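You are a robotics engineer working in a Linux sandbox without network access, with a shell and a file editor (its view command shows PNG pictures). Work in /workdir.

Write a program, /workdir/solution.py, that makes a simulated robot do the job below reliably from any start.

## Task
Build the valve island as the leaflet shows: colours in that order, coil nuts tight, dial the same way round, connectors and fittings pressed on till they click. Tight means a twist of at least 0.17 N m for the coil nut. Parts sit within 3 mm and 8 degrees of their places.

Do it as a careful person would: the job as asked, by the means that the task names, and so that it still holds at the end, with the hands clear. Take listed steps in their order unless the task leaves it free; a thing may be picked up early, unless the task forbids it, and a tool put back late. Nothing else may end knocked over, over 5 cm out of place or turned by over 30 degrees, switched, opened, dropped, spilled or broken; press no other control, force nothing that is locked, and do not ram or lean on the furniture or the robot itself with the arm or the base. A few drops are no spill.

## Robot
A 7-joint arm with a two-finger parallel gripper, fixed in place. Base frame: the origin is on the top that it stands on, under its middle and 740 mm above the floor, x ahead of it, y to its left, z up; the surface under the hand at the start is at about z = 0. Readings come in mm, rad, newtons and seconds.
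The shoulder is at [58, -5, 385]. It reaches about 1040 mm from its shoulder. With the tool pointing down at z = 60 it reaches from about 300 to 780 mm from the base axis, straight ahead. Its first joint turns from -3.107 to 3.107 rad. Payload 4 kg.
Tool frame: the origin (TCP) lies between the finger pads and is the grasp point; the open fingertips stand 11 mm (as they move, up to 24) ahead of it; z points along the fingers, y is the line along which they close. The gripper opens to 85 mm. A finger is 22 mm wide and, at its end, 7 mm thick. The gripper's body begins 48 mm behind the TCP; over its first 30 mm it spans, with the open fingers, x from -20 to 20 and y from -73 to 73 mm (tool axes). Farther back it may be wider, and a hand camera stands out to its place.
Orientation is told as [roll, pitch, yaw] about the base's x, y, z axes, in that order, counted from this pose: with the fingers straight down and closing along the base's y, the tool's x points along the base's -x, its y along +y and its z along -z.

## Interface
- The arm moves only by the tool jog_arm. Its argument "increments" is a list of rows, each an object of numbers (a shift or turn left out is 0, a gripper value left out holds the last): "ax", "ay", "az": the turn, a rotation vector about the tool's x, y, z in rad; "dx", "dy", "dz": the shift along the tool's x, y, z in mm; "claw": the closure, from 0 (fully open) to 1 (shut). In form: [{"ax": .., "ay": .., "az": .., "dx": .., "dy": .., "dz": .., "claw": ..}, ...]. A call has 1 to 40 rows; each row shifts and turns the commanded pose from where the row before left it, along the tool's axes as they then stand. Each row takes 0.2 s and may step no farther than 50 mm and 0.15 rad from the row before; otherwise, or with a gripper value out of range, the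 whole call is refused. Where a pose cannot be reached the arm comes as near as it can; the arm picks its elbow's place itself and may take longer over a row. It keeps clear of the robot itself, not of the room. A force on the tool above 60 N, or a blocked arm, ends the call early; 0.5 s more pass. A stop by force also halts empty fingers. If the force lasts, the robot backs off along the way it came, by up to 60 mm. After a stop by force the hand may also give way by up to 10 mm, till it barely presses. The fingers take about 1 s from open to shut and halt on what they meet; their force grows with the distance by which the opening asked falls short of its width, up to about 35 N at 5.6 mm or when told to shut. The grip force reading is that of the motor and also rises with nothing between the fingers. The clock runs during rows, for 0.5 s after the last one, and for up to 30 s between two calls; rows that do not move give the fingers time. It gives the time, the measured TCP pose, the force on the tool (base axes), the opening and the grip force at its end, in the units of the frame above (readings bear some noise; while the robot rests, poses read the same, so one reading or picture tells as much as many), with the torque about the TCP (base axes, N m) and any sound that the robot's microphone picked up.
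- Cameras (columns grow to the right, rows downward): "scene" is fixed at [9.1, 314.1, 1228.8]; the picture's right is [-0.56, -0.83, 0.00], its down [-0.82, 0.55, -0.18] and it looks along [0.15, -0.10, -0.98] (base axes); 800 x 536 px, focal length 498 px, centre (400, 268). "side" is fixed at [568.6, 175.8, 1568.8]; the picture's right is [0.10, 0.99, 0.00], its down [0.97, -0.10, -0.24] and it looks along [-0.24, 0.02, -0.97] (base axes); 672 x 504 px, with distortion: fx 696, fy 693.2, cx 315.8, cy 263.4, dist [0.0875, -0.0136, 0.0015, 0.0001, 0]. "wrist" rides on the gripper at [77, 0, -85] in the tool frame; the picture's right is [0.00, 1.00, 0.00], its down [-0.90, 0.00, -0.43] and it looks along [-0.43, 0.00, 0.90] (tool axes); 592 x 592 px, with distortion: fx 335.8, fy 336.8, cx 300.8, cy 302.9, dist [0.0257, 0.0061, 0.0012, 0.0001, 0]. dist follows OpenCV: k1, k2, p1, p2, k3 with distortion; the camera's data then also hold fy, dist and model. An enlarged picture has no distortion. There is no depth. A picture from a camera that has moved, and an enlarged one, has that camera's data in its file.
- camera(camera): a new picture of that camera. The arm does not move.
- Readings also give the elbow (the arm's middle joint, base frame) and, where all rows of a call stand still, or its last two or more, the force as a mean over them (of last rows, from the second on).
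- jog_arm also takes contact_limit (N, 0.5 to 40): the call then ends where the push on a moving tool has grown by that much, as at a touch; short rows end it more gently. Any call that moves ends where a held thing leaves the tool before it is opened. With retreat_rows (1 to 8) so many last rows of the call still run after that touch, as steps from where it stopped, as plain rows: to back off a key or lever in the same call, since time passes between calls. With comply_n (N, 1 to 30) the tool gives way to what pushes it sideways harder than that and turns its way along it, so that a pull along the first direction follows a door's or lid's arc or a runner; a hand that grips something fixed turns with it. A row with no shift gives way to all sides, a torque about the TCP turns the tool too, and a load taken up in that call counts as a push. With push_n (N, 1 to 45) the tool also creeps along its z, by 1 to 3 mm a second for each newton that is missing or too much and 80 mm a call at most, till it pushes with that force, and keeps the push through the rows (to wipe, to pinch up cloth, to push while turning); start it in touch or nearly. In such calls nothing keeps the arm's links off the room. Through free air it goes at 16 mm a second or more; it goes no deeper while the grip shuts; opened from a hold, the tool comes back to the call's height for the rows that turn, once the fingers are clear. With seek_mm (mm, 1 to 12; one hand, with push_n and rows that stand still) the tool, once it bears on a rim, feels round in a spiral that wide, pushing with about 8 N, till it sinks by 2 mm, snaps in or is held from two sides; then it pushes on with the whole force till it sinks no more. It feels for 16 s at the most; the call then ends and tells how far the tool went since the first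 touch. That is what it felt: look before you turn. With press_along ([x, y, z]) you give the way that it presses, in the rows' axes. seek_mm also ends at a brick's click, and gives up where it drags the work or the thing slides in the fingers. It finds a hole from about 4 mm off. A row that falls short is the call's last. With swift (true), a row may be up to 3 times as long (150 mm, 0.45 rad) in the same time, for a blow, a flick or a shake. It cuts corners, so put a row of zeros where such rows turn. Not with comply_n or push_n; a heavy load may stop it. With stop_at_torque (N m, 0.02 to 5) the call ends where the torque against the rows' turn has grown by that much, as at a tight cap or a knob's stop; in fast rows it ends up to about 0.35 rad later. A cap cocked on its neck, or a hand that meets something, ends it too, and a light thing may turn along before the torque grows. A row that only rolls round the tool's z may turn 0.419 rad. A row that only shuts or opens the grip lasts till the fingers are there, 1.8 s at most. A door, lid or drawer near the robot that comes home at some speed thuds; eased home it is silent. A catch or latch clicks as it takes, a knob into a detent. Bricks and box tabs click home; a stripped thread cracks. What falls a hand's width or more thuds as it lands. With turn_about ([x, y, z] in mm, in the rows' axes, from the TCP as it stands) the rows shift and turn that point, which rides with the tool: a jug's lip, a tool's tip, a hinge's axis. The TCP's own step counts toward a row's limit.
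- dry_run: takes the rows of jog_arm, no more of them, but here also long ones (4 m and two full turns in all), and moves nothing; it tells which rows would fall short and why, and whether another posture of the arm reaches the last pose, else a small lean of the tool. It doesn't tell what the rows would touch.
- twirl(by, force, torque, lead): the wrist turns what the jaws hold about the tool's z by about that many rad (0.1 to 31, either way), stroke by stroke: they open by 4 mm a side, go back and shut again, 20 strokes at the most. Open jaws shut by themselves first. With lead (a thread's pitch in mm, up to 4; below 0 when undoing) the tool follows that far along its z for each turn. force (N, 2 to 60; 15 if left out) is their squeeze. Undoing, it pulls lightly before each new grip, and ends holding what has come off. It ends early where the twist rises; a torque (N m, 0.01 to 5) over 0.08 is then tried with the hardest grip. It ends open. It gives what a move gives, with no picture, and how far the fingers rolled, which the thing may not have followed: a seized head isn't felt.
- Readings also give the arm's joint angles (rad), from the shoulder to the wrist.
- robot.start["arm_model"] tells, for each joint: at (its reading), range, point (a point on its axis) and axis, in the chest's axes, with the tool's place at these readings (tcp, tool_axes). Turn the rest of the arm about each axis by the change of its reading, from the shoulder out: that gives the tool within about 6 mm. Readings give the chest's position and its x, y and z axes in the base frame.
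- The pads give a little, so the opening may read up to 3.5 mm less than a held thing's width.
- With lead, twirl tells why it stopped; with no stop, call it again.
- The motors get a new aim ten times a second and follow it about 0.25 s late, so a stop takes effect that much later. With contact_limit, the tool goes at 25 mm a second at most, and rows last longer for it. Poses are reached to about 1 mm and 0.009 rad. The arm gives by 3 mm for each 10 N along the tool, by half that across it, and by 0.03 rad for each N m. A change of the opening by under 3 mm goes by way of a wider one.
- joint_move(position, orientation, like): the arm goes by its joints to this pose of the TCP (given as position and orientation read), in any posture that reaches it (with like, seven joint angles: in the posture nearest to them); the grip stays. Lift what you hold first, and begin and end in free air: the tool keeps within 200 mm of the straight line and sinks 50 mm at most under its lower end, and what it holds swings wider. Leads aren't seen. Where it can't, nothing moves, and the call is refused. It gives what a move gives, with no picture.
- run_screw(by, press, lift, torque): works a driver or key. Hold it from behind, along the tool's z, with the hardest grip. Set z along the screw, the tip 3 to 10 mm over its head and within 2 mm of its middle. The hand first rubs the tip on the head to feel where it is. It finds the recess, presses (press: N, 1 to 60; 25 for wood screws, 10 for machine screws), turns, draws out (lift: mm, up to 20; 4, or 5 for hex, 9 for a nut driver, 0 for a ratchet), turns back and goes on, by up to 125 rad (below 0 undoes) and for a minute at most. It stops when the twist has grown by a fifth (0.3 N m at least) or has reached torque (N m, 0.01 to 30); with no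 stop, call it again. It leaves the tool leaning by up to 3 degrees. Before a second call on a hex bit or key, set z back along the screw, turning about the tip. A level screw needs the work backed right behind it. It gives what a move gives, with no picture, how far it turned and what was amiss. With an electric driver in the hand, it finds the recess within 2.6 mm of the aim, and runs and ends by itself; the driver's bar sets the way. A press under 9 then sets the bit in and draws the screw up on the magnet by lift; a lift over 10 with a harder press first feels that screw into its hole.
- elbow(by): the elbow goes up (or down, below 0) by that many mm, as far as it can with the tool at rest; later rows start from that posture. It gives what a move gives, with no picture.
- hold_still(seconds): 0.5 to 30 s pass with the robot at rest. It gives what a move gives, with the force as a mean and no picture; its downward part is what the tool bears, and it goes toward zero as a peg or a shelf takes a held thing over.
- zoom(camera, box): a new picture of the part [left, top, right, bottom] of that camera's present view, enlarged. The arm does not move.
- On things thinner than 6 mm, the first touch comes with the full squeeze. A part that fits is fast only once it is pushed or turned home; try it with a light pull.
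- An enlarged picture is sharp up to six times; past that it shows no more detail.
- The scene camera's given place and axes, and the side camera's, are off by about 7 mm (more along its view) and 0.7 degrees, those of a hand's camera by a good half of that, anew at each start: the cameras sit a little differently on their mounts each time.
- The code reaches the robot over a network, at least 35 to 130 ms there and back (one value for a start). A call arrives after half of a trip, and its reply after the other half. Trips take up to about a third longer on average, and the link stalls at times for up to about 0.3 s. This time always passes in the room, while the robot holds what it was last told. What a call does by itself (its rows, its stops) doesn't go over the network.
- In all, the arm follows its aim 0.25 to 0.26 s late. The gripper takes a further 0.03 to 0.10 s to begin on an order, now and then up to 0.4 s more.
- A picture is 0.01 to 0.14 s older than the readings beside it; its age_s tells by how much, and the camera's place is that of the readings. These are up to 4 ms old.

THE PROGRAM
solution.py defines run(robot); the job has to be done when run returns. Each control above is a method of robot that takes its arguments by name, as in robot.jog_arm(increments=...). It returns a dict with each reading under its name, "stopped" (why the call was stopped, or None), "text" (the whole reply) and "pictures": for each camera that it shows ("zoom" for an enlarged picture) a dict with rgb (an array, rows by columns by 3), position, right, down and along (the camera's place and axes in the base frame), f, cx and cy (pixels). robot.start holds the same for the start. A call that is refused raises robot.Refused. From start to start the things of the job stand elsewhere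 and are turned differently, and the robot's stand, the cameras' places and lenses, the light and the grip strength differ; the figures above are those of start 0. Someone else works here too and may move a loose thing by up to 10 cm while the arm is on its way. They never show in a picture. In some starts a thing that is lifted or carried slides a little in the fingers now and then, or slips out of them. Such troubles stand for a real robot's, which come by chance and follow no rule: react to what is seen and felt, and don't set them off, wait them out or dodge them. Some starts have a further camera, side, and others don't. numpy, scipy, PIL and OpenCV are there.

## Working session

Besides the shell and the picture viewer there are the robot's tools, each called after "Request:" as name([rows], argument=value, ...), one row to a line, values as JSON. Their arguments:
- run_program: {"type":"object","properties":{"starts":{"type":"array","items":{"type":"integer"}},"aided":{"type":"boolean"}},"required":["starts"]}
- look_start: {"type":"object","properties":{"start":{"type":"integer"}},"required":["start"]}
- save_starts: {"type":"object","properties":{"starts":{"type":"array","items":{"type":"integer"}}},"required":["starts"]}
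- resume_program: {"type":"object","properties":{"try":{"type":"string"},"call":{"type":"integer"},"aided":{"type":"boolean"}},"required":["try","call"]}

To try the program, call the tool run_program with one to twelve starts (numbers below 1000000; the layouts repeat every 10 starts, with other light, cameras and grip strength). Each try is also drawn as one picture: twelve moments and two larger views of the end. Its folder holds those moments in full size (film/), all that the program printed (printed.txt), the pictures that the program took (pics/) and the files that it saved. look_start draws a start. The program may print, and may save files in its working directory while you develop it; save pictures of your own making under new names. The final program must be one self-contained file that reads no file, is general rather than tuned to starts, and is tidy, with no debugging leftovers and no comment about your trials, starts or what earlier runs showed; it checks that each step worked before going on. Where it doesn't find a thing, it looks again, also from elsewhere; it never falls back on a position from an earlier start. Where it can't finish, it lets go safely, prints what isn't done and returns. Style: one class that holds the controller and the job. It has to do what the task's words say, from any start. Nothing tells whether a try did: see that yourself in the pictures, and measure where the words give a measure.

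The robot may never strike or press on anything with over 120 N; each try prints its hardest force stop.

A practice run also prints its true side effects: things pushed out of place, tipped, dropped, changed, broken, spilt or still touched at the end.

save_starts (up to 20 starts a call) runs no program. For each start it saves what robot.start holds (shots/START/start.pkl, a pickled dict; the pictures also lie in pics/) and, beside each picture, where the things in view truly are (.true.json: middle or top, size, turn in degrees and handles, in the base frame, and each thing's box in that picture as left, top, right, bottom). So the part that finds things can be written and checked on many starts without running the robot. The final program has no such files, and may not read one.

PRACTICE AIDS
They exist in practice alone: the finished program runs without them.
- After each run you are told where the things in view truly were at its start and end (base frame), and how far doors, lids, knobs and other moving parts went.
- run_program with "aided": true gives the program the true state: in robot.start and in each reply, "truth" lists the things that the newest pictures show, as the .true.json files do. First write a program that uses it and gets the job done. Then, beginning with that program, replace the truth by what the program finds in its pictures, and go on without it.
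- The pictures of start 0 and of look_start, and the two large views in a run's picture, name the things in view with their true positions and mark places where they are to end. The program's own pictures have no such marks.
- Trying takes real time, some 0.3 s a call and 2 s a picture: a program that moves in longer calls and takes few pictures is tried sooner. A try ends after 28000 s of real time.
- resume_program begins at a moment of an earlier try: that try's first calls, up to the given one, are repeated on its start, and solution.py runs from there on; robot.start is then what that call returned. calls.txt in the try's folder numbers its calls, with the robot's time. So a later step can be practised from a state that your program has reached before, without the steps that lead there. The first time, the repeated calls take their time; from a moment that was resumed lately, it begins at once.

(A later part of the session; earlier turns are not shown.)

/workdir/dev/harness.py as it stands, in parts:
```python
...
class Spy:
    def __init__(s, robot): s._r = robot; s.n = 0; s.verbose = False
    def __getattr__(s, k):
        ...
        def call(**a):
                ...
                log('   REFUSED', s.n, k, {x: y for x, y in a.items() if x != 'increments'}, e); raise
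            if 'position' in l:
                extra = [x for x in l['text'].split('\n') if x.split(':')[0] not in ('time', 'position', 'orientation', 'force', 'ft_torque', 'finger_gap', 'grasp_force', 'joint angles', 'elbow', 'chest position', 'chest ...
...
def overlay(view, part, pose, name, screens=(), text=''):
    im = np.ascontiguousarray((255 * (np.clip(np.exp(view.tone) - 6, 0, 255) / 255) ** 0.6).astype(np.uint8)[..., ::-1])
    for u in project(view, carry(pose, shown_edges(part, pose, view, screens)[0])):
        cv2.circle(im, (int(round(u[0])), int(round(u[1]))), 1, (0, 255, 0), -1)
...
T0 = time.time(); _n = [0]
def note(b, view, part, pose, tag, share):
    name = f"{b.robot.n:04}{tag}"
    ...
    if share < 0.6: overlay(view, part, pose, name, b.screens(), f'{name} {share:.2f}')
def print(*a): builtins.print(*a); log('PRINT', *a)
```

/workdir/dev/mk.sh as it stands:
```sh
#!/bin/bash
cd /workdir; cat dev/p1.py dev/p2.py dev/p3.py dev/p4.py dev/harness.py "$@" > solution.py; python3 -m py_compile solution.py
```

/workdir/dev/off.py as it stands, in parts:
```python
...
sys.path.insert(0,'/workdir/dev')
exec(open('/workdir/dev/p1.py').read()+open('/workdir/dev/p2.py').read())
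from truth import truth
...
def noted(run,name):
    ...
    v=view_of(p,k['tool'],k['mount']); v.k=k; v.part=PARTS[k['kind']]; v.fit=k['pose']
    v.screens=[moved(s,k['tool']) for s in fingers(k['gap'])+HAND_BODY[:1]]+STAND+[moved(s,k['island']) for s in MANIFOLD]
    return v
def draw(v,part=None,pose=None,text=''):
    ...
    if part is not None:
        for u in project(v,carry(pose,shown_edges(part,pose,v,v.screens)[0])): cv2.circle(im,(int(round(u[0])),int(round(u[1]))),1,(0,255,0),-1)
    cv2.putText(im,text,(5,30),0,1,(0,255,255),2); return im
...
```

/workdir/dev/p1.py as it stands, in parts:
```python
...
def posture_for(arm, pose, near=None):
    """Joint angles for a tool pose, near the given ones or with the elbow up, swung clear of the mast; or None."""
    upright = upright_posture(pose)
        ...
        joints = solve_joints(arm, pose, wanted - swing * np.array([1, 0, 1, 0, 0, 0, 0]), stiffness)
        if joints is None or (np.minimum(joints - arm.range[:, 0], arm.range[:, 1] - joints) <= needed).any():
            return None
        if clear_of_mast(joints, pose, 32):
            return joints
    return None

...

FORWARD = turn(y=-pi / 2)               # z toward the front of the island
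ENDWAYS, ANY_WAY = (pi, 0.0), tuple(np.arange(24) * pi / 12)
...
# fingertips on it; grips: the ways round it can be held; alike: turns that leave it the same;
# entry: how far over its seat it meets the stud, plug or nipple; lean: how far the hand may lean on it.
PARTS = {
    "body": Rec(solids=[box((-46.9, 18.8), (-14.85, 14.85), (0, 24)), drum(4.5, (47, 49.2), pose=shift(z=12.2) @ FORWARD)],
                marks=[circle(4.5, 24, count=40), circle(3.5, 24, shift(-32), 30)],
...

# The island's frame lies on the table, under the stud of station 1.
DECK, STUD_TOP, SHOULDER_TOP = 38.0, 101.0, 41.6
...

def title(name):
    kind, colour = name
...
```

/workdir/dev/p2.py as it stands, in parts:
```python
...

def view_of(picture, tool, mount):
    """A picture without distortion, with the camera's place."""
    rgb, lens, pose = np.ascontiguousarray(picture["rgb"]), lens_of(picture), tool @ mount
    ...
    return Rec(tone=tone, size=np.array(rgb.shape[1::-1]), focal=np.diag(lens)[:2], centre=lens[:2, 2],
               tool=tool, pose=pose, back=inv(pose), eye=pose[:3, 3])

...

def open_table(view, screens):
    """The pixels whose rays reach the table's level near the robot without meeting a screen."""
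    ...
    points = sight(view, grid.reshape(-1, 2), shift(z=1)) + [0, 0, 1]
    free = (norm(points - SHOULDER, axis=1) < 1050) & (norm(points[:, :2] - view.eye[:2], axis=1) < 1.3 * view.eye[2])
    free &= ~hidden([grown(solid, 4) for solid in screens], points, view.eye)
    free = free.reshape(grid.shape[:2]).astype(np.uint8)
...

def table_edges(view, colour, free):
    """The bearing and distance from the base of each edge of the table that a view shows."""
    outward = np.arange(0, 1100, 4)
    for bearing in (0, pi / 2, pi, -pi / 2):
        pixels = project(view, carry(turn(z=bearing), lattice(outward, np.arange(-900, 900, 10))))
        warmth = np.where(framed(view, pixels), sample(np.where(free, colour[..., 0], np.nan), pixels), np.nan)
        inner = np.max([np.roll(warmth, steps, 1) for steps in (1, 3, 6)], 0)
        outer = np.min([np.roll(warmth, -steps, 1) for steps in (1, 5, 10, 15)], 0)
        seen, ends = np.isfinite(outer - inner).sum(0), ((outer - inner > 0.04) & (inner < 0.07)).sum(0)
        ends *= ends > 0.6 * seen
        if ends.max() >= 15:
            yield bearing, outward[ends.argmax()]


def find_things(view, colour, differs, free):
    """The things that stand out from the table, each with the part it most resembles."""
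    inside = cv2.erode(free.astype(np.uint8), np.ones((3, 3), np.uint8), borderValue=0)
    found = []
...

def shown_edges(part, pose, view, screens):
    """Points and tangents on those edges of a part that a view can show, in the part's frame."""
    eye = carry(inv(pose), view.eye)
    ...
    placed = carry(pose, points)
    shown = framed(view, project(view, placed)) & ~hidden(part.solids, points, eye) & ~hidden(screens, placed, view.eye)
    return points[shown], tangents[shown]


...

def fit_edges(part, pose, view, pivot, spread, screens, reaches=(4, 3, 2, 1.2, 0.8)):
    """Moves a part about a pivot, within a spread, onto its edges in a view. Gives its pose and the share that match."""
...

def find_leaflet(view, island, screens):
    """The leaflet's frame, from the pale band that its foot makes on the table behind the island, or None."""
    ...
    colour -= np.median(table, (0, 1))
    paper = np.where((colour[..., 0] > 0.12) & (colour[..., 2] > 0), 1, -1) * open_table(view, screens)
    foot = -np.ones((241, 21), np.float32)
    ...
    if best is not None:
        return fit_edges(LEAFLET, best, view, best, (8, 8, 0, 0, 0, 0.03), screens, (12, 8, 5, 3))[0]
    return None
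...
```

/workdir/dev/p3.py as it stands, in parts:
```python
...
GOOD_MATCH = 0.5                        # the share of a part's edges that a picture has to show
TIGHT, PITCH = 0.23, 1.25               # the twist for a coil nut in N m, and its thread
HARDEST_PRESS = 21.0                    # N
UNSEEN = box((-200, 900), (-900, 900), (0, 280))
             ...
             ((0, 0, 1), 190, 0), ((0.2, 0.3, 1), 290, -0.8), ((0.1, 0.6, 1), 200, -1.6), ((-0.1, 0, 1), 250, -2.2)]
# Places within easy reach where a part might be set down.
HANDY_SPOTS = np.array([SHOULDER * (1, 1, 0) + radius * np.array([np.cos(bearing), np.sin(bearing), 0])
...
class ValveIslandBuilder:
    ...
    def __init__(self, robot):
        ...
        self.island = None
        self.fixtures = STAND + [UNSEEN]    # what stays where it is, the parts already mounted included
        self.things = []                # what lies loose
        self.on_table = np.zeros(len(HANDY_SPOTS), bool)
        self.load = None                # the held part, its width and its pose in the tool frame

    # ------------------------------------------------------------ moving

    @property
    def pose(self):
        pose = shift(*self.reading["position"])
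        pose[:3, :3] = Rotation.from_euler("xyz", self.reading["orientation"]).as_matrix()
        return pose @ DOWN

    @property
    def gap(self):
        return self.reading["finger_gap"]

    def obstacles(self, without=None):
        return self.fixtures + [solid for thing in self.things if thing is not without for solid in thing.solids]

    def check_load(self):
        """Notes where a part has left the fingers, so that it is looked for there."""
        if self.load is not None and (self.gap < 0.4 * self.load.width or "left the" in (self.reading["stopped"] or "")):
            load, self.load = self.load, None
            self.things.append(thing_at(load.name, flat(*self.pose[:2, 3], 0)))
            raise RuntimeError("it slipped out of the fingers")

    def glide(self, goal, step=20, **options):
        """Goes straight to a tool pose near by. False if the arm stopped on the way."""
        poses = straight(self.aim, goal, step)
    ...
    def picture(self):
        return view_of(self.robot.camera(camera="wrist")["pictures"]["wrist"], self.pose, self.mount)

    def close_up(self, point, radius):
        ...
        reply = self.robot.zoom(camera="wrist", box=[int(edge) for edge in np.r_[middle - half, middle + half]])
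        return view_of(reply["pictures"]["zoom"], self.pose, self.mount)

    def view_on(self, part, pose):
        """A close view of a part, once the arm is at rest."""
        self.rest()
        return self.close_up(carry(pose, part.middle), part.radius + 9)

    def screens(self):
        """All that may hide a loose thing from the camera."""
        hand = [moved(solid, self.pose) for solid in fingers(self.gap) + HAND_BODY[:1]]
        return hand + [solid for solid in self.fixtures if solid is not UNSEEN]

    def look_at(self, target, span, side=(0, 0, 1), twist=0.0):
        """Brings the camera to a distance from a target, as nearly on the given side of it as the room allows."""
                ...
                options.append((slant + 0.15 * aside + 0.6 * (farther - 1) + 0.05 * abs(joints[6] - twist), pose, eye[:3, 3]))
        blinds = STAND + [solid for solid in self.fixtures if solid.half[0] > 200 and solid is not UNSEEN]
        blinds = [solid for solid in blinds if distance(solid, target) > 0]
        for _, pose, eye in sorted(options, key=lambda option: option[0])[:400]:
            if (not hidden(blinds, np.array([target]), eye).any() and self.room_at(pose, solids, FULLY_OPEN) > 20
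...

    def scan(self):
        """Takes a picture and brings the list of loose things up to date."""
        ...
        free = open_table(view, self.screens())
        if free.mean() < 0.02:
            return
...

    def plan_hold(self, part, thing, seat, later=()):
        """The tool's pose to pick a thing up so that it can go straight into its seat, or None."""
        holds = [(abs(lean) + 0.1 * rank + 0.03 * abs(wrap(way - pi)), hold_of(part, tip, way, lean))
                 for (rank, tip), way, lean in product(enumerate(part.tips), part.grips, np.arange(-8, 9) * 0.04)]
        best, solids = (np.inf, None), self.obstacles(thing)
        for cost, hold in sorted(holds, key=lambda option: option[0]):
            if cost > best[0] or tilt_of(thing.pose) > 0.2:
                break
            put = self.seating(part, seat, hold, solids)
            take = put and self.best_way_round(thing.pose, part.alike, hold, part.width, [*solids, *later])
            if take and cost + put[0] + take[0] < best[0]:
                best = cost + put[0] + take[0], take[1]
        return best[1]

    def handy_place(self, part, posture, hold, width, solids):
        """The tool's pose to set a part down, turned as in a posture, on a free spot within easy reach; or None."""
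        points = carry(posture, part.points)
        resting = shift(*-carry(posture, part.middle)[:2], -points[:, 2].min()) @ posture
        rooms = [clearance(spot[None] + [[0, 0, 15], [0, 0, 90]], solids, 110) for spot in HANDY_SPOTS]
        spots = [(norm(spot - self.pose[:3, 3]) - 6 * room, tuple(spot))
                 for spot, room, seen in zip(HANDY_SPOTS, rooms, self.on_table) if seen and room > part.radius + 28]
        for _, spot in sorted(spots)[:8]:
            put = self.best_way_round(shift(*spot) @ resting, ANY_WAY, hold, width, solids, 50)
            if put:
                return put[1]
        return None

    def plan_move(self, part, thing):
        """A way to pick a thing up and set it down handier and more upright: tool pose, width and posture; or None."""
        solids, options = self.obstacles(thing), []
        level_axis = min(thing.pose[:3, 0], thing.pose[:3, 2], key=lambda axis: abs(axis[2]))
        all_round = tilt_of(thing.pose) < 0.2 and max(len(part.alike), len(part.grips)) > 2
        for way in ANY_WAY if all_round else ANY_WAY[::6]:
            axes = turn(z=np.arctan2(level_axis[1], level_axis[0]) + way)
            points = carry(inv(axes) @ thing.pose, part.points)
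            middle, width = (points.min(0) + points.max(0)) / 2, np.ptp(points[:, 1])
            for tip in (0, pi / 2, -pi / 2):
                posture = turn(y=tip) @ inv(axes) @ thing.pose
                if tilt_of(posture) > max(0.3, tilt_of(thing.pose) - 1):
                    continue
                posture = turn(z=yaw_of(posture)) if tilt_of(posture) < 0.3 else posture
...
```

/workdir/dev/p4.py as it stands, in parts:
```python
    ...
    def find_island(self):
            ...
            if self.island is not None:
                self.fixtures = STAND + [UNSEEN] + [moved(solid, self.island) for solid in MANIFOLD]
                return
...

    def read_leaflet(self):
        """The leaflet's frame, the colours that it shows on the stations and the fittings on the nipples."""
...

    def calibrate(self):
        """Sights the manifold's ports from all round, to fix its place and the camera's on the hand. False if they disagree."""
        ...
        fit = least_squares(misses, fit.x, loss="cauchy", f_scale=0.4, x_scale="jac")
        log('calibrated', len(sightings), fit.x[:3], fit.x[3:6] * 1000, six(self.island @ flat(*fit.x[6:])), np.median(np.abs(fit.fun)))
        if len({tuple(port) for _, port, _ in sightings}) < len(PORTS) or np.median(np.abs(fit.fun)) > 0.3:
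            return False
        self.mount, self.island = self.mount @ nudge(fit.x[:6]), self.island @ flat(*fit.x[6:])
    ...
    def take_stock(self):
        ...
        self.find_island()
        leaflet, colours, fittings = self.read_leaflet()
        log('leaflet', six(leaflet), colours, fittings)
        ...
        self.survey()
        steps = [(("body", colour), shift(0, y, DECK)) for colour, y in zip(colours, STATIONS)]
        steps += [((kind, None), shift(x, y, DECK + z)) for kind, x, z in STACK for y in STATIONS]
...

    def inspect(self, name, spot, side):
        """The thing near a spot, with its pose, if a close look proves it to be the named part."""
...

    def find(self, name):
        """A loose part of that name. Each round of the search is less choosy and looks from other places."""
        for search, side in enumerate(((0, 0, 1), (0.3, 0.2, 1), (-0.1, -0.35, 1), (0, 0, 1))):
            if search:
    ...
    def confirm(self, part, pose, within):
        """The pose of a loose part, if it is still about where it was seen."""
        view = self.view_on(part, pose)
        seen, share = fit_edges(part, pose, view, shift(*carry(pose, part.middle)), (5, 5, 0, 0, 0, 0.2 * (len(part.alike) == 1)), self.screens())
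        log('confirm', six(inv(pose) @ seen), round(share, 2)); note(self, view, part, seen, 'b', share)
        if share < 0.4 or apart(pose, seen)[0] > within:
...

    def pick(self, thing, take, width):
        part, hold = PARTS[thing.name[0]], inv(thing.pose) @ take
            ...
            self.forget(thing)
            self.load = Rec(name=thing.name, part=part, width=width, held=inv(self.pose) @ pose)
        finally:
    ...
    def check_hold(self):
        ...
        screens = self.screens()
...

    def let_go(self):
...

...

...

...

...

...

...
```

View /tmp/m.png

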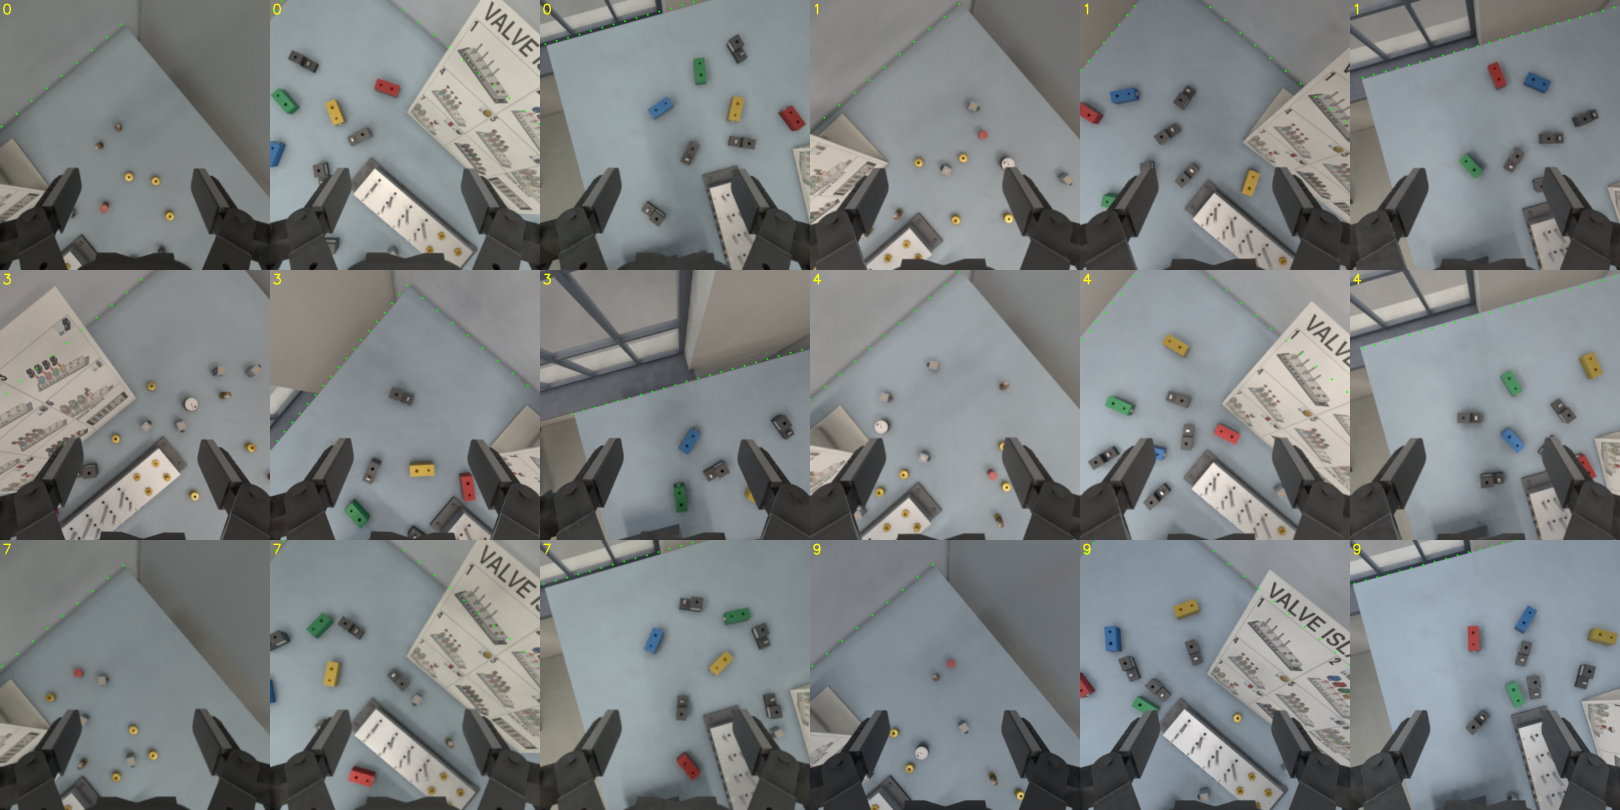

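```bash
cd /workdir; python3 - <<'EOF'
s=open('dev/p2.py').read()
a=s.index('def table_edges('); b=s.index('def find_things(')
s=s[:a]+'''def table_edges(view, colour, free):
    """The bearing and distance from the base of each edge of the table that a view shows."""
    outward = np.arange(0, 1100, 4)
    for bearing in (0, pi / 2, pi, -pi / 2):
        pixels = project(view, carry(turn(z=bearing), lattice(outward, np.arange(-900, 900, 10))))
        shades = sample(np.where(free[..., None], colour, np.nan), pixels)
        shades[~framed(view, pixels)] = np.nan
        inner = np.roll(shades, 2, 1)
        changes = [(np.roll(shades, -steps, 1) - inner) / (0.04, np.inf, -0.45) for steps in (1, 3, 6, 10)]
        change = np.min(np.max(changes, -1), 0)
        ends = ((change > 1) & (np.abs(inner[..., 0]) < 0.07)).sum(0)
        ends *= ends > 0.6 * np.isfinite(change).sum(0)
        if ends.max() >= 15:
            yield bearing, outward[ends.argmax()]


'''+s[b:]
s=s.replace("< 1050) & (norm(points[:, :2] - view.eye[:2], axis=1) < 1.3 * view.eye[2])","< 1150) & (norm(points[:, :2] - view.eye[:2], axis=1) < 1.4 * view.eye[2])")
open('dev/p2.py','w').write(s)
EOF
cat > /tmp/v.py <<'EOF'
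exec(open('/workdir/dev/off.py').read())
IY=[310,210,310,10,210,160,110,310,210,310]
leaf=pickle.load(open('/workdir/dev/leaflets.pkl','rb'))
def test(L,views):
    out=[]
    for v in views:
        scr=[moved(s,v.tool) for s in fingers(85)+HAND_BODY[:1]]+STAND+[moved(s,flat(302,IY[L],0)) for s in MANIFOLD]+[moved(s,leaf[L]) for s in LEAFLET_ROOM]
        free=open_table(v,scr); col,_=beside_table(v,free)
        out.append(' '.join(f"{'FLBR'[int(round(b/(pi/2)))%4]}{d}" for b,d in table_edges(v,col,free)))
    if views: print(L,'want L',IY[L]+540,'R',812-IY[L],'|',' | '.join(out))
for L in range(10):
    run=f'018_start4{L}'; P=pics_of(run); vs=[raw_view(P[c]) for c in P if 'wrist' in P[c] and 30<c<110]
    vs=[v for v in vs if abs(v.tool[2,3]-350)<3]
    test(L,vs)
    test(L,[load(f) for f in sorted(glob.glob(f'/workdir/runs/016_start3{L}/s??.pkl'))])
EOF
python3 /tmp/v.py 2>&1 | grep -v Warn
```

```text
0 want L 850 R 502 | B100 |  |  |  | R504 | B100 R504 |  | F712 R512 |  |  | L844 B96
1 want L 750 R 602 | B100 |  |  |  |  | B96 | B100 R616 | F720 R608 |  | F716 L748 | L748 B104
2 want L 850 R 502 | B92 |  |  |  | R500 | B100 R500 | R516 | F712 R512 |  |  | L832 B88
3 want L 550 R 802 | L548 B88 |  |  |  |  | B108 | B104 R816 | F716 |  | F724 L544 | L556
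4 want L 750 R 602 | B104 |  |  |  |  | B96 | B108 R616 | F720 R608 |  | F716 L756 | L756 B108
5 want L 700 R 652 | B100 |  |  |  |  | B92 | B100 R668 | F728 R660 |  | F720 L708 | L708 B104
7 want L 850 R 502 | B100 |  |  |  | R504 | B100 R504 | R516 | R516 |  |  | L840 B96
8 want L 750 R 602 | B92 |  |  |  |  | B104 | B112 R620 | F716 R612 |  | F720 L744 | L752 B96
9 want L 850 R 502 | B100 |  |  |  | R500 | B100 R504 | R512 | F724 R512 |  | F712 | L848 B100
```

```bash
cd /workdir; python3 - <<'EOF'
import re
s=open('dev/p1.py').read()
# postures: swing the elbow also at a joint's limit
s=s.replace('''    """Joint angles for a tool pose, near the given ones or with the elbow up, swung clear of the mast; or None."""''',
'''    """Joint angles for a tool pose, near the given ones or with the elbow up and swung aside as needed; or None."""''')
s=s.replace('''        if joints is None or (np.minimum(joints - arm.range[:, 0], arm.range[:, 1] - joints) <= needed).any():
            return None
        if clear_of_mast(joints, pose, 32):
            return joints
''','''        if joints is None:
            break
        if (np.minimum(joints - arm.range[:, 0], arm.range[:, 1] - joints) > needed).all() and clear_of_mast(joints, pose, 32):
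            return joints
''')
a=s.index('FORWARD = turn'); b=s.index("# The island's frame lies")
s=s[:a]+'''def resting(part, pose):
    """A part's pose, turned as given, when it lies on the table with its middle over the origin."""
    return shift(*-carry(pose, part.middle)[:2], -carry(pose, part.points)[:, 2].min()) @ pose


FORWARD = turn(y=-pi / 2)               # z toward the front of the island
ENDWAYS, ANY_WAY = (pi, 0.0), tuple(np.arange(24) * pi / 12)
ON_LEFT, ON_RIGHT, ON_BACK, ON_HEAD = turn(x=-pi / 2), turn(x=pi / 2), turn(y=pi / 2), turn(y=pi)
LENGTHWISE, HEIGHTWISE = turn(z=pi / 2), turn(x=pi / 2)

# solids, marks: what the camera sees of it; rests: how else it may lie after a fall.
# To mount it: width between the fingers; tips: x and z of the fingertips; grips: the ways round it can be
# held; alike: turns that leave it the same; entry: how far over its seat it meets the stud, plug or nipple.
# To move it: pinches, each a frame with y along the closing fingers and a width; spins: turns that leave them the same.
PARTS = {
    "body": Rec(
        solids=[box((-46.9, 18.8), (-14.85, 14.85), (0, 24)), drum(4.5, (47, 49.2), pose=shift(z=12.2) @ FORWARD)],
        marks=[circle(r, z, shift(x), round(9 * r)) for r, x in ((4.5, 0), (3.5, -32)) for z in (0, 24)],
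        rests=[ON_LEFT, ON_BACK], width=30, tips=[(-22, 10), (-28, 10), (-33, 10)], grips=ENDWAYS, alike=(0,), entry=63,
        pinches=[(shift(-14, 0, 12), 30), (shift(-15.2, 0, 12.2) @ LENGTHWISE, 68), (shift(-14, 0, 12) @ HEIGHTWISE, 24)],
        spins=(0,)),
    "coil": Rec(
        solids=[box((-17, 16.9), (-13.8, 13.8), (0, 29.9)), box((-47, -17), (-13.7, 13.7), (0, 13.7)),
                box((-35.7, -30.5), (-5, 5), (13.7, 22.6))],
        marks=[circle(4.4, z, count=40) for z in (0, 29.9)],
        rests=[ON_LEFT, ON_RIGHT, ON_BACK, turn(y=-2.77), ON_HEAD],
        width=28, tips=[(-5, 10), (-2, 16)], grips=ENDWAYS, alike=(0,), entry=39,
        pinches=[(shift(-4, 0, 14), 28), (shift(-15, 0, 9) @ LENGTHWISE, 64), (shift(-4, 0, 15) @ HEIGHTWISE, 30)],
        spins=(0,)),
    "nut": Rec(
        solids=[drum(11.45, (0, 14))], marks=[circle(4.3, z, count=40) for z in (0, 14)], rests=[ON_BACK],
        width=23.5, tips=[(0, 2.5), (0, 5)], grips=(pi,), alike=ANY_WAY, entry=9,
        pinches=[(shift(z=7), 23.5), (shift(z=7) @ HEIGHTWISE, 14)], spins=ANY_WAY),
    "connector": Rec(
        solids=[box((-10.9, 10.9), (-10.9, 10.9), (0, 26)), drum(5.9, (10.9, 19), 4.3, shift(z=17) @ FORWARD)],
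        marks=[circle(3.4, 26)], rests=[turn(y=-1.0), ON_LEFT, ON_RIGHT, ON_BACK, ON_HEAD],
        width=22, tips=[(0, 7), (0, 12)], grips=ENDWAYS, alike=(0,), entry=9,
        pinches=[(shift(z=13), 22), (shift(-4, 0, 17) @ LENGTHWISE, 30), (shift(z=13) @ HEIGHTWISE, 26)], spins=(0,)),
    "silencer": Rec(
        solids=[drum(9.4, (0, 12.2)), drum(9.1, (12.2, 32.3), 7.6)], marks=[], rests=[turn(y=1.66), ON_HEAD],
        width=19, tips=[(0, 3), (0, 7)], grips=(pi,), alike=ANY_WAY, entry=10,
        pinches=[(shift(z=13), 19), (shift(z=16) @ HEIGHTWISE, 32)], spins=ANY_WAY),
    "cap": Rec(
        solids=[drum(9.9, (0, 20)), drum(11.3, (20, 23.6))], marks=[], rests=[turn(y=1.5), ON_HEAD],
        width=22.5, tips=[(0, 8), (0, 13)], grips=(pi,), alike=ANY_WAY, entry=10,
        pinches=[(shift(z=13), 21.5), (shift(z=12) @ HEIGHTWISE, 24)], spins=ANY_WAY),
    "gauge": Rec(
        solids=[drum(10.6, (0, 13.9)), drum(18.9, (13.9, 29.4))],
        marks=[circle(17.1, 29.4), *outline((-13.6, -9.6), (-4, 4), 29.4), *outline((2, 12.4), (-0.6, 0.6), 29.4, turn(z=0.75 * pi))],
        rests=[turn(y=1.03), ON_BACK, ON_HEAD], width=38, tips=[(0, 13), (0, 17)], grips=ANY_WAY, alike=(0,), entry=10,
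        pinches=[(shift(z=21), 38), (shift(z=14.7) @ HEIGHTWISE, 29)], spins=ANY_WAY),
}
for _part in PARTS.values():
    _part.points = np.vstack([skin(solid, 5) for solid in _part.solids] + [solid.corners for solid in _part.solids])
    _part.middle = (_part.points.min(0) + _part.points.max(0)) / 2
    _part.radius = norm(_part.points - _part.middle, axis=1).max()
    _part.rests = [resting(_part, pose) for pose in [np.eye(4), *_part.rests]]

'''+s[b:]
s=s.replace('''def title(name):''','''def holds_for_moving(part, pose, rest):
    """The ways to take a part from a pose and set it down as in a rest, the surest first: hold, width and rest."""
    options = []
    for (pinch, width), spin, way in product(part.pinches, part.spins, ENDWAYS):
        axes, ends = turn(z=spin) @ pinch, (pose, rest @ turn(z=-spin))
        slopes = [abs((end @ axes)[2, 1]) for end in ends]
        for pitch in np.arange(64) * pi / 32 if slopes[0] < 0.55 and slopes[1] < 0.1 else ():
            aim = axes @ turn(y=pitch) @ turn(z=way)
            lean = max(tilt_of(end @ aim @ DOWN) for end in ends)
            for depth, aside in product((7, 4, 1, -2), (0, -3, 3)) if lean < 1.1 else ():
                hold = aim @ shift(aside, 0, depth - fingertip(width))
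                if min(carry(end @ hold, hand_points(round(width), False))[:, 2].min() for end in ends) > 2:
                    options.append((lean + 2 * sum(slopes) + 0.005 * width - 0.04 * depth, hold, width, ends[1]))
                    break
    return [option[1:] for option in sorted(options, key=lambda option: option[0])]


def title(name):''')
open('dev/p1.py','w').write(s)

s=open('dev/p2.py').read()
s=s.replace('''def view_of(picture, tool, mount):
    """A picture without distortion, with the camera's place."""''','''def view_of(picture, tool, mount, screens=()):
    """A picture without distortion, with the camera's place and the solids that may be in its way."""''')
s=s.replace("tool=tool, pose=pose, back=inv(pose), eye=pose[:3, 3])","tool=tool, pose=pose, back=inv(pose), eye=pose[:3, 3], screens=screens)")
s=s.replace('''def open_table(view, screens):''','''def open_table(view):''').replace("for solid in screens], points, view.eye)","for solid in view.screens], points, view.eye)")
s=s.replace("(0.04, np.inf, -0.45)","(0.033, np.inf, -0.45)")
s=s.replace("def shown_edges(part, pose, view, screens):","def shown_edges(part, pose, view):").replace("~hidden(screens, placed, view.eye)","~hidden(view.screens, placed, view.eye)")
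s=s.replace('''    return points[shown], tangents[shown]
''','''    return placed[shown], tangents[shown] @ pose[:3, :3].T
''').replace('''can show, in the part's frame."""''','''can show."""')''').replace('can show."""\')','can show."""')
a=s.index('def fit_edges('); b=s.index('def find_leaflet(')
s=s[:a]+'''def fit_edges(part, pose, views, pivot, spread, reaches=(4, 3, 2, 1.2, 0.8)):
    """Moves a part about a pivot, within a spread, onto its edges in the views. Gives its pose and the share that match."""
    spread, total, share = np.array(spread, float), np.zeros(6), 0.0
    for reach in reaches:
        shown = [(view, *shown_edges(part, pose, view)) for view in views]
        matches = [(points, *match_edges(view, points, tangents, reach)) for view, points, tangents in shown if len(points) >= 12]
        if not matches:
            return pose, 0.0
        points, miss, weight, sideways = map(np.concatenate, zip(*matches))
        sideways = sideways @ pivot[:3, :3]
        slope, step = np.c_[sideways, np.cross(carry(inv(pivot), points), sideways)] * spread, np.zeros(6)
        for _ in range(6):
            trust = weight / (1 + ((miss - slope @ step) / (0.3 * reach)) ** 2)
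            step = np.linalg.solve(slope.T * trust @ slope + np.eye(6), slope.T @ (trust * miss) - total)
        total += step
        pose = pivot @ nudge(step * spread) @ inv(pivot) @ pose
        share = np.mean(weight * np.exp(-((miss - slope @ step) / 0.5) ** 2))
    return pose, share


SLIDING, LEANING = (5, 5, 0, 0, 0, 0.3), (5, 5, 5, 0.25, 0.25, 0.3)     # spreads for a part that lies flat, or not


def refit(part, pose, views, spread=SLIDING, reaches=(4, 3, 2, 1.2, 0.8)):
    return fit_edges(part, pose, views, shift(*carry(pose, part.middle)), spread, reaches)


def best_fits(fits, count):
    return sorted(fits, key=lambda fit: -fit[1])[:count]


def locate(part, spot, views, rest):
    """The pose of a part that lies as in a rest near a spot on the table, and the share of its edges that match."""
    ways = (0,) if len(part.alike) > 1 and abs(rest[2, 2]) > 0.99 else ANY_WAY
    rough = best_fits([refit(part, flat(*spot[:2], way) @ rest, views[:1], reaches=(6, 4, 2)) for way in ways], 6)
    return best_fits([refit(part, pose, views, reaches=(3, 2, 1.2, 0.8)) for pose, _ in rough], 1)[0]


def locate_fallen(part, spot, views):
    """The same for a part that may lie on any side or lean on something."""
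    fits = best_fits([locate(part, spot, views, rest) for rest in part.rests], 3)
    pose, share = best_fits([refit(part, pose, views, LEANING, (6, 4, 3, 2, 1.2, 0.8)) for pose, _ in fits], 1)[0]
    return (pose, share) if share > fits[0][1] + 0.15 else fits[0]


'''+s[b:]
s=s.replace("def find_leaflet(view, island, screens):","def find_leaflet(view, island):").replace("* open_table(view, screens)","* open_table(view)")
s=s.replace("fit_edges(LEAFLET, best, view, best, (8, 8, 0, 0, 0, 0.03), screens, (12, 8, 5, 3))","fit_edges(LEAFLET, best, [view], best, (8, 8, 0, 0, 0, 0.03), (12, 8, 5, 3))")
open('dev/p2.py','w').write(s)
EOF
grep -n "can show" dev/p2.py; grep -n "screens" dev/p2.py
```

```text
199:    """Points and tangents on those edges of a part that a view can show."""
9:def view_of(picture, tool, mount, screens=()):
18:               tool=tool, pose=pose, back=inv(pose), eye=pose[:3, 3], screens=screens)
75:    free &= ~hidden([grown(solid, 4) for solid in view.screens], points, view.eye)
204:    shown = framed(view, project(view, placed)) & ~hidden(part.solids, points, eye) & ~hidden(view.screens, placed, view.eye)
```

```bash
cd /workdir; python3 - <<'EOF'
s=open('dev/p1.py').read()
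s=s.replace("entry: how far over its seat it meets the stud, plug or nipple.\n","entry: how far over its seat it meets the stud, plug or nipple;\n# lean: how far the hand may lean on it.\n")
s=s.replace("alike=(0,), entry=63,","alike=(0,), entry=63, lean=0.33,").replace("entry=39,","entry=39, lean=0.33,").replace("alike=ANY_WAY, entry=9,","alike=ANY_WAY, entry=9, lean=0.035,")
s=s.replace("alike=(0,), entry=9,","alike=(0,), entry=9, lean=0.33,").replace("entry=10,","entry=10, lean=0.33,")
open('dev/p1.py','w').write(s)

s=open('dev/p3.py').read()
def rep(a,b,n=1):
    global s
    assert s.count(a)>=1,a
    s=s.replace(a,b)
def between(a,b,new):
    global s
    i=s.index(a); j=s.index(b,i) if b else len(s)
    s=s[:i]+new+s[j:]
rep('''TIGHT, PITCH = 0.23, 1.25               # the twist for a coil nut in N m, and its thread
''','''TWISTS = 0.28, 0.22, 0.19               # N m for a coil nut; the lesser ones serve if the fingers slip round it first
''')
between("        self.fixtures = STAND + [UNSEEN]","    # ------------------------------------------------------------ moving",'''        self.unseen, self.leaflet, self.walls = [UNSEEN], [], []
        self.mounted = []               # the solids of the manifold and of the parts on it
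        self.things = []                # what lies loose
        self.on_table = np.zeros(len(HANDY_SPOTS), bool)
        self.load = None                # the held part, its width and its pose in the tool frame
        self.fall = None                # the stretch of the way on which a part has left the fingers
        self.fallen = set()             # the names of parts that may not stand upright

''')
between("    def obstacles(","    def glide(",'''    @property
    def fixtures(self):
        return STAND + self.leaflet + self.walls + self.mounted

    def obstacles(self, without=None):
        return self.fixtures + self.unseen + [solid for thing in self.things if thing is not without for solid in thing.solids]

    def check_load(self):
        """Notes where a part has left the fingers, so that it is looked for there."""
        if self.load is None:
            return
        if self.gap < 6 or "left the" in (self.reading["stopped"] or ""):
            self.lose(self.load.name, self.load.last_at)
        self.load.last_at = self.pose[:3, 3]

    def lose(self, name, last_at):
        self.load, self.fall = None, (last_at, self.pose[:3, 3])
        self.fallen.add(name)
        self.open_to(max(self.gap, PARTS[name[0]].width) + LEAVE_PLAY)
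        raise RuntimeError("it slipped out of the fingers")

''')
rep('''["pictures"]["wrist"], self.pose, self.mount)''','''["pictures"]["wrist"], self.pose, self.mount, self.screens())''')
rep('''["pictures"]["zoom"], self.pose, self.mount)''','''["pictures"]["zoom"], self.pose, self.mount, self.screens())''')
between("        hand = [moved(solid, self.pose)","    def look_at",'''        return [moved(solid, self.pose) for solid in fingers(self.gap) + HAND_BODY[:1]] + self.fixtures

''')
between("        blinds = STAND + [","        for _, pose, eye in sorted",'''        blinds = [solid for solid in self.fixtures if distance(solid, target) > 0]
''')
between("    def scan(self):","        if free.mean() < 0.02",'''    def find_walls(self, view):
        """Takes all beyond the table's edges for wall."""
        free = open_table(view)
        edges = table_edges(view, beside_table(view, free)[0], free) if free.any() else ()
        walls = [box((far, far + 400), (-1500, 1500), (-20, 1500), turn(z=bearing)) for bearing, far in edges]
        self.walls += walls
        view.screens += walls
        self.things = [thing for thing in self.things if clearance(thing.spot[None], walls) > 0]

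    def scan(self, view):
        """Brings the list of loose things up to date."""
        free = open_table(view)
''')
between("    def plan_hold(",None,'''    def plan_hold(self, part, thing, seat, later=()):
        """The tool's poses to pick a thing up and to put it straight into its seat, or None."""
        holds = [(abs(lean) + 0.1 * rank + 0.03 * abs(wrap(way - pi)), hold_of(part, tip, way, lean))
                 for (rank, tip), way, lean in product(enumerate(part.tips), part.grips, np.arange(-8, 9) * 0.04)]
        best, solids = (np.inf, None), self.obstacles(thing)
        for cost, hold in sorted(holds, key=lambda option: option[0]):
            if cost > best[0] or tilt_of(thing.pose) > 0.2:
                break
            put = self.seating(part, seat, hold, solids)
            take = put and self.best_way_round(thing.pose, part.alike, hold, part.width, [*solids, *later])
            if take and cost + put[0] + take[0] < best[0]:
                best = cost + put[0] + take[0], (take[1], put[1])
        return best[1]

    def handy_spots(self, part, source, solids):
        """Free spots within easy reach, apart from the one that a part comes from; the near and roomy ones first."""
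        rooms = [clearance(spot[None] + [[0, 0, 15], [0, 0, 90]], solids, 110) for spot in HANDY_SPOTS]
        spots = [(norm(spot - source) - 6 * room, tuple(spot)) for spot, room, seen in zip(HANDY_SPOTS, rooms, self.on_table)
                 if seen and room > part.radius + 28 and norm(spot - source) > 40]
        return [np.array(spot) for _, spot in sorted(spots)[:8]]

    def setting_down(self, spots, rest, hold, width, solids):
        """The tool's pose to set a part down on one of the spots, or None. On its side, it points away from the robot."""
        rest = shift(z=max(0, 2 - carry(rest @ hold, hand_points(round(width), False))[:, 2].min())) @ rest
        for spot in spots:
            ways = [way for way in ANY_WAY if (turn(z=way) @ rest)[:2, 2] @ (spot - SHOULDER)[:2] > -80]
            put = self.best_way_round(shift(*spot) @ rest, ways, hold, width, solids, 50)
            if put:
                return put[1]
        return None

    def plan_move(self, part, thing):
        """A way to pick a thing up and set it down more upright, or else handier: tool pose, width and rest; or None."""
        solids = self.obstacles(thing)
        spots = self.handy_spots(part, thing.spot, solids)
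        for rest in sorted((rest for rest in part.rests if tilt_of(rest) < tilt_of(thing.pose) + 0.6), key=tilt_of):
            for hold, width, end in holds_for_moving(part, thing.pose, rest):
                if self.best_way_round(thing.pose, (0,), hold, width, solids) and self.setting_down(spots, end, hold, width, solids) is not None:
                    return thing.pose @ hold, width, end
        return None
''')
open('dev/p3.py','w').write(s)

s=open('dev/p4.py').read()
rep("self.fixtures = STAND + [UNSEEN] + [moved(solid, self.island) for solid in MANIFOLD]","self.mounted = [moved(solid, self.island) for solid in MANIFOLD]")
between("    def read_leaflet(","    def calibrate(",'''    def sight_leaflet(self, foot):
        """The leaflet's frame, each time that it is seen from one of several places in front of its foot."""
        for along, twist in ((0, 2.6), (-110, 2.0), (110, -2.4), (0, 0)):
            self.look_at(carry(foot, (-20, along, 30)), 430, foot[:3, :3] @ PAGE_SIDE, twist)
            view = self.picture()
            view.screens = [solid for solid in view.screens if not any(solid is own for own in self.leaflet)]
            leaflet = find_leaflet(view, self.island)
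            if leaflet is not None:
                self.unseen, self.leaflet = [], [moved(solid, leaflet) for solid in LEAFLET_ROOM]
                yield leaflet

    def read_leaflet(self, foot):
        """The colours that the leaflet shows on the stations, and the fittings on the nipples."""
        for leaflet in self.sight_leaflet(foot):
            page = leaflet @ PAGE
            colours = read_colours(self.close_up(carry(page, DRAWN_BODIES.mean(0)), 62), page)
            self.look_at(carry(page, DRAWN_NIPPLES.mean(0) + (0, 0, 10)), 390, leaflet[:3, :3] @ PAGE_SIDE, self.reading["joint angles"][6])
            fittings = read_fittings(self.close_up(carry(page, DRAWN_NIPPLES.mean(0)), 55), page)
            log('leaflet', six(leaflet), colours, fittings)
            if colours and fittings:
                return colours, fittings
        raise RuntimeError("the leaflet cannot be read")

''')
rep('''self.island @ flat(*fit.x[6:])
        return True''','''self.island @ flat(*fit.x[6:])
        self.mounted = [moved(solid, self.island) for solid in MANIFOLD]
        return True''')
rep('''                self.rest()
                self.scan()
''','''                self.rest()
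                view = self.picture()
                self.find_walls(view)
                self.scan(view)
''')
between("        leaflet, colours, fittings = self.read_leaflet()","        steps = [((\"body\"",'''        foot = next(self.sight_leaflet(self.island @ shift(210, -150)), None)
        if foot is None:
            raise RuntimeError("the leaflet is not to be seen")
        if not (self.calibrate() or self.calibrate()):
            raise RuntimeError("the manifold's ports are not where they should be")
        colours, fittings = self.read_leaflet(foot)
        self.survey()
        log('walls', [wall.frame[:2, 3] for wall in self.walls])
''')
between("    def inspect(","    def find(self",'''    def inspect(self, name, spot, side=(0, 0, 1)):
        """The thing near a spot, with its pose, if a close look proves it to be the named part."""
        self.look_at(spot, 230, side)
        self.scan(self.picture())
        part, near = PARTS[name[0]], [thing for thing in self.things if norm(thing.spot - spot) < 30]
        thing = min(near, key=lambda thing: thing.unlike[name], default=None)
        if thing is None or thing.unlike[name] > 6 + 9 * (name in self.fallen) or thing.name[1] not in (None, name[1]):
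            return None
        views = [self.close_up(thing.spot, part.radius + 14)]
        pose, share = locate(part, thing.spot, views, part.rests[0])
        log('located', name, six(pose), round(share, 2), round(thing.unlike[name], 1)); note(self, views[0], part, pose, 'a', share, thing)
        if share < GOOD_MATCH or name in self.fallen:
            sides = [pose[:3, :3] @ (x, y, 1.1) for x, y in ((0, 1), (0, -1), (-0.7, 0.7), (-0.7, -0.7))]
            side = max(sides, key=lambda side: clearance(thing.spot + np.outer((70, 120, 170), side), self.fixtures, 100))
            self.look_at(thing.spot, 200, side, self.reading["joint angles"][6])
            views.append(self.close_up(thing.spot, part.radius + 14))
            pose, share = locate_fallen(part, thing.spot, views)
            log('lying', six(pose), round(tilt_of(pose), 2), round(share, 2)); note(self, views[1], part, pose, 'e', share, thing)
        if share < GOOD_MATCH:
            return None
        self.forget(thing)
        self.things.append(thing_at(name, pose))
        return self.things[-1]

    def look_round_fall(self):
        """Looks along the stretch on which a part has left the fingers."""
        (start, end), self.fall = self.fall, None
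        for x, y, _ in np.linspace(end, start, 3 + int(norm(end - start) / 200))[1:-1]:
            self.look_at(np.array([x, y, 130]), 220)
            self.scan(self.picture())

''')
rep('''        for search, side in enumerate(''','''        if self.fall is not None:
            self.look_round_fall()
        for search, side in enumerate(''')
between("        view = self.view_on(part, pose)\n","        log('confirm'",'''        view = self.view_on(part, pose)
        seen, share = refit(part, pose, [view])
''')
rep("def pick(self, thing, take, width):","def pick(self, thing, take, width, rest):")
rep("self.load = Rec(name=thing.name, part=part, width=width, held=inv(self.pose) @ pose)","self.load = Rec(name=thing.name, part=part, width=width, held=inv(self.pose) @ pose, rest=rest,\n                            source=thing.spot, last_at=self.pose[:3, 3])")
between("        screens = self.screens()\n","        log('in hand'",'''        best, most = fit_edges(part, pose, [view], pivot, (1, 0.5, 0.05, 0.01, 0.02, 0.01))
        slides = [pivot @ shift(x, 0, z) @ turn(y=tilt) @ inv(pivot) @ pose
                  for x, z, tilt in product((0, -4, 4), (0, 5, 10), (0, -0.25, 0.25))]
        slid, share = best_fits([fit_edges(part, start, [view], pivot, (5, 0.5, 5, 0.01, 0.2, 0.01)) for start in slides], 1)[0]
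''')
rep("if share > most + 0.06:","if share > most + (0.06 if most < 0.75 else 0.12):")
between("    def let_go(","    def fetch(",'''    def let_go(self, width):
        self.load = None
        self.open_to(width + LEAVE_PLAY)
        self.glide(shift(z=50) @ self.aim, 15)

    def set_aside(self):
        """Sets the held part down on a free spot of the table."""
        load, solids = self.load, self.obstacles()
        spots = self.handy_spots(load.part, load.source, solids)
        for _ in range(3):
            before = load.held
            as_held = resting(load.part, self.pose @ load.held)
            puts = (self.setting_down(spots, rest, inv(load.held), load.width, solids) for rest in (load.rest, as_held))
            put = next((put for put in puts if put is not None), None)
            if put is None:
                raise RuntimeError("there is no room to set it down")
            self.travel(shift(z=40) @ put)
            if not self.check_hold():
                self.fallen.add(load.name)
            if np.less(apart(before, load.held), (3, 0.06)).all():
                break
        self.glide(shift(z=-6) @ put, 2, contact_limit=3)
        self.things.append(thing_at(load.name, self.pose @ load.held))
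        self.let_go(load.width)

    def move_aside(self, thing):
        plan = self.plan_move(PARTS[thing.name[0]], thing)
        if plan is None:
            raise RuntimeError("the hand cannot get at it")
        log('move', six(plan[0] @ DOWN), 'lean', round(tilt_of(plan[0] @ DOWN), 2), 'width', plan[1], 'to tilt', round(tilt_of(plan[2]), 2))
        if tilt_of(thing.pose) > 0.2:
            self.fallen.add(thing.name)
        self.pick(thing, *plan)
        self.set_aside()

''')
between("        for _ in range(4):\n            thing = self.find(name)","            self.move_aside(thing)\n        raise",'''        for _ in range(7):
            thing = self.find(name)
            plan = self.plan_hold(part, thing, seat)
            if plan is not None:
                take, put = plan
                log('take', six(take @ DOWN), 'hold', six(inv(thing.pose) @ take @ DOWN))
                self.pick(thing, take, part.width, part.rests[0])
                self.load.put, self.load.planned = put, inv(take) @ thing.pose
                return
''')
rep("thing = self.inspect(seen.name, seen.spot, (0, 0, 1))","thing = self.inspect(seen.name, seen.spot)")
between("    def line_up(","    def height_over(",'''    def line_up(self, seat):
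        """Brings the held part over its seat. Gives the tool's pose for the part seated."""
        load, part = self.load, self.load.part
        for looks in range(4):
            if np.greater(apart(load.planned, load.held), (3, 0.06)).any():
                put = self.seating(part, seat, inv(load.held), self.obstacles())
                if put is None:
                    break
                load.put, load.planned = put[1], load.held
            goal = load.put if part is PARTS["nut"] else load.put @ load.planned @ inv(load.held)
            goal = shift(*(seat - goal @ load.held)[:3, 3]) @ goal
            above = shift(z=part.entry + APPROACH) @ goal
            if np.greater(apart(self.aim, above), (4, 0.06)).any():
                self.travel(above)
            elif looks:
                return goal
            if not self.check_hold():
                break
        raise RuntimeError("it lies badly in the fingers")

''')
between("    def slide_on(","    def seated(",'''    def slide_on(self, goal):
        """Lowers a part over the stud and the pin. True if it went all the way."""
        self.glide(shift(z=-2) @ goal, 3, contact_limit=9)
        return self.height_over(goal) < 1.5

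    def stroke(self, centred, reach, gap, twist):
        """Takes a new grip on a nut and turns it on. True if the twist rose to the given one."""
        self.open_to(PARTS["nut"].width + LEAVE_PLAY)
        self.glide(centred @ turn(z=-reach), 2)
        self.open_to(gap)
        if self.gap < PARTS["nut"].width - 2.5:
            self.lose(("nut", None), self.pose[:3, 3])
        self.glide(centred @ turn(z=reach), stop_at_torque=twist)
        return "torque grew" in (self.reading["stopped"] or "")

    def screw_on(self, goal):
        """Starts a nut on its thread, runs it down with a light grip and tightens it. False if it missed the thread."""
        self.glide(shift(z=4) @ goal, 1, contact_limit=4)
        if self.height_over(goal) > 8.8:
            return False
        nut, stud = self.load.part, shift(*(goal @ self.load.held)[:3, 3])
        for _ in range(3):
            self.glide(stud @ flat(0, 0, -0.3, -0.2) @ inv(stud) @ self.aim)
        self.load, centred = None, stud @ hold_of(nut, nut.tips[0], yaw_of(goal @ DOWN), 0)
        for strokes in range(24):
            if self.stroke(centred, 1.2, nut.width - 4, 0.08):
                break
        log('strokes', strokes)
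        if not any(self.stroke(centred, 0.6, 0, twist) for twist in TWISTS):
            self.let_go(nut.width)
            raise RuntimeError("it does not come tight")
        return True

    def clicked(self):
        return "snap" in self.reading["text"] or "click" in self.reading["text"]

    def press_on(self, goal):
        """Presses a connector or a fitting on, feeling for the socket if it lands on the rim. True if it clicked."""
        self.glide(shift(z=-1) @ goal, 2, contact_limit=4)
        if self.height_over(goal) > 11.5:
            return False
        if self.height_over(goal) > 6.8:
            self.reading = self.robot.jog_arm(increments=[{}] * 3, push_n=14, seek_mm=4, press_along=(-self.pose[2, :3]).tolist())
            self.aim = self.pose
            self.check_load()
            if not self.clicked():
                self.glide(shift(*(self.pose - goal)[:3, 3]) @ goal)
        for _ in range(14):
            if self.clicked():
                log('click', self.height_over(goal), self.reading['force'])
                self.glide(self.pose, 2)
                return True
            if self.reading["force"][2] > HARDEST_PRESS:
                break
            self.glide(shift(z=-1.2) @ self.aim)
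        return False

''')
between("    def seated(","    def install(",'''    def seated(self, name, seat):
        """Whether a close look, or a second one from above, shows a part in its seat."""
        part = PARTS[name[0]]
        for again in (False, True):
            if again:
                self.look_at(carry(seat, part.middle) + (0, 0, part.radius), 170, self.island[:3, :3] @ (-0.6, 0, 1))
            view = self.view_on(part, seat)
            pose, share = fit_edges(part, seat, [view], seat, (0.1, 0.1, 5, 0, 0, 0.1 * (len(part.alike) == 1)))
            log('seated', six(inv(seat) @ pose), round(share, 2)); note(self, view, part, pose, 'd', share)
            if share > 0.4 and np.less(apart(pose, seat), (2.5, 0.1)).all():
                return True
        return False

''')
rep('''        self.load = None
        self.open_to(max(self.gap, part.width + LEAVE_PLAY))
        self.glide(shift(z=50) @ self.aim, 15)
''','''        self.let_go(part.width)
''')
rep("self.fixtures += [moved(solid, seat) for solid in part.solids]","self.mounted += [moved(solid, seat) for solid in part.solids]")
rep("reversed(range(5))","reversed(range(10))")
open('dev/p4.py','w').write(s)

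s=open('dev/p3.py').read()
rep("# Places within easy reach","PAGE_SIDE = (-0.45, 0, 0.9)             # whence the leaflet is looked at\n# Places within easy reach")
open('dev/p3.py','w').write(s)

s=open('dev/harness.py').read()
rep('''def view_of(picture, tool, mount):
    view = _view_of(picture, tool, mount);''','''def view_of(picture, tool, mount, screens=()):
    view = _view_of(picture, tool, mount, screens);''')
rep("for u in project(view, carry(pose, shown_edges(part, pose, view, screens)[0])):","for u in project(view, shown_edges(part, pose, view)[0]):")
between("def note(","def print(",'''def note(b, view, part, pose, tag, share, thing=None):
    name = f"{b.robot.n:04}{tag}"
    pickle.dump(dict(pose=pose, tool=view.tool, mount=b.mount, gap=b.gap, kind=[k for k in PARTS if PARTS[k] is part][0], share=share, island=b.island,
                     screens=view.screens, thing=thing, truth=getattr(b.robot, 'truth', None)), open(name + '.pk', 'wb'))
    if share < 0.5: overlay(view, part, pose, name, (), f'{name} {share:.2f}')
''')
rep("s.n = 0; s.verbose = False","s.n = 0; s.verbose = False; s.truth = None")
rep("            if 'position' in l:","            if k in ('camera', 'zoom'): s.truth = l.get('truth')\n            if 'position' in l:")
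open('dev/harness.py','w').write(s)

s=open('dev/off.py').read()
rep("    v.screens=[moved(s,k['tool'])","    v.screens=k.get('screens') or [moved(s,k['tool'])")
rep("project(v,carry(pose,shown_edges(part,pose,v,v.screens)[0]))","project(v,shown_edges(part,pose,v)[0])")
open('dev/off.py','w').write(s)
EOF
dev/mk.sh dev/full.py; python3 -m pyflakes solution.py 2>/dev/null | head; grep -n "self.scan()\|self.fixtures =\|screens()" dev/p3.py dev/p4.py
```

```text
dev/p3.py:162:        return view_of(self.robot.camera(camera="wrist")["pictures"]["wrist"], self.pose, self.mount, self.screens())
dev/p3.py:173:        return view_of(reply["pictures"]["zoom"], self.pose, self.mount, self.screens())
```

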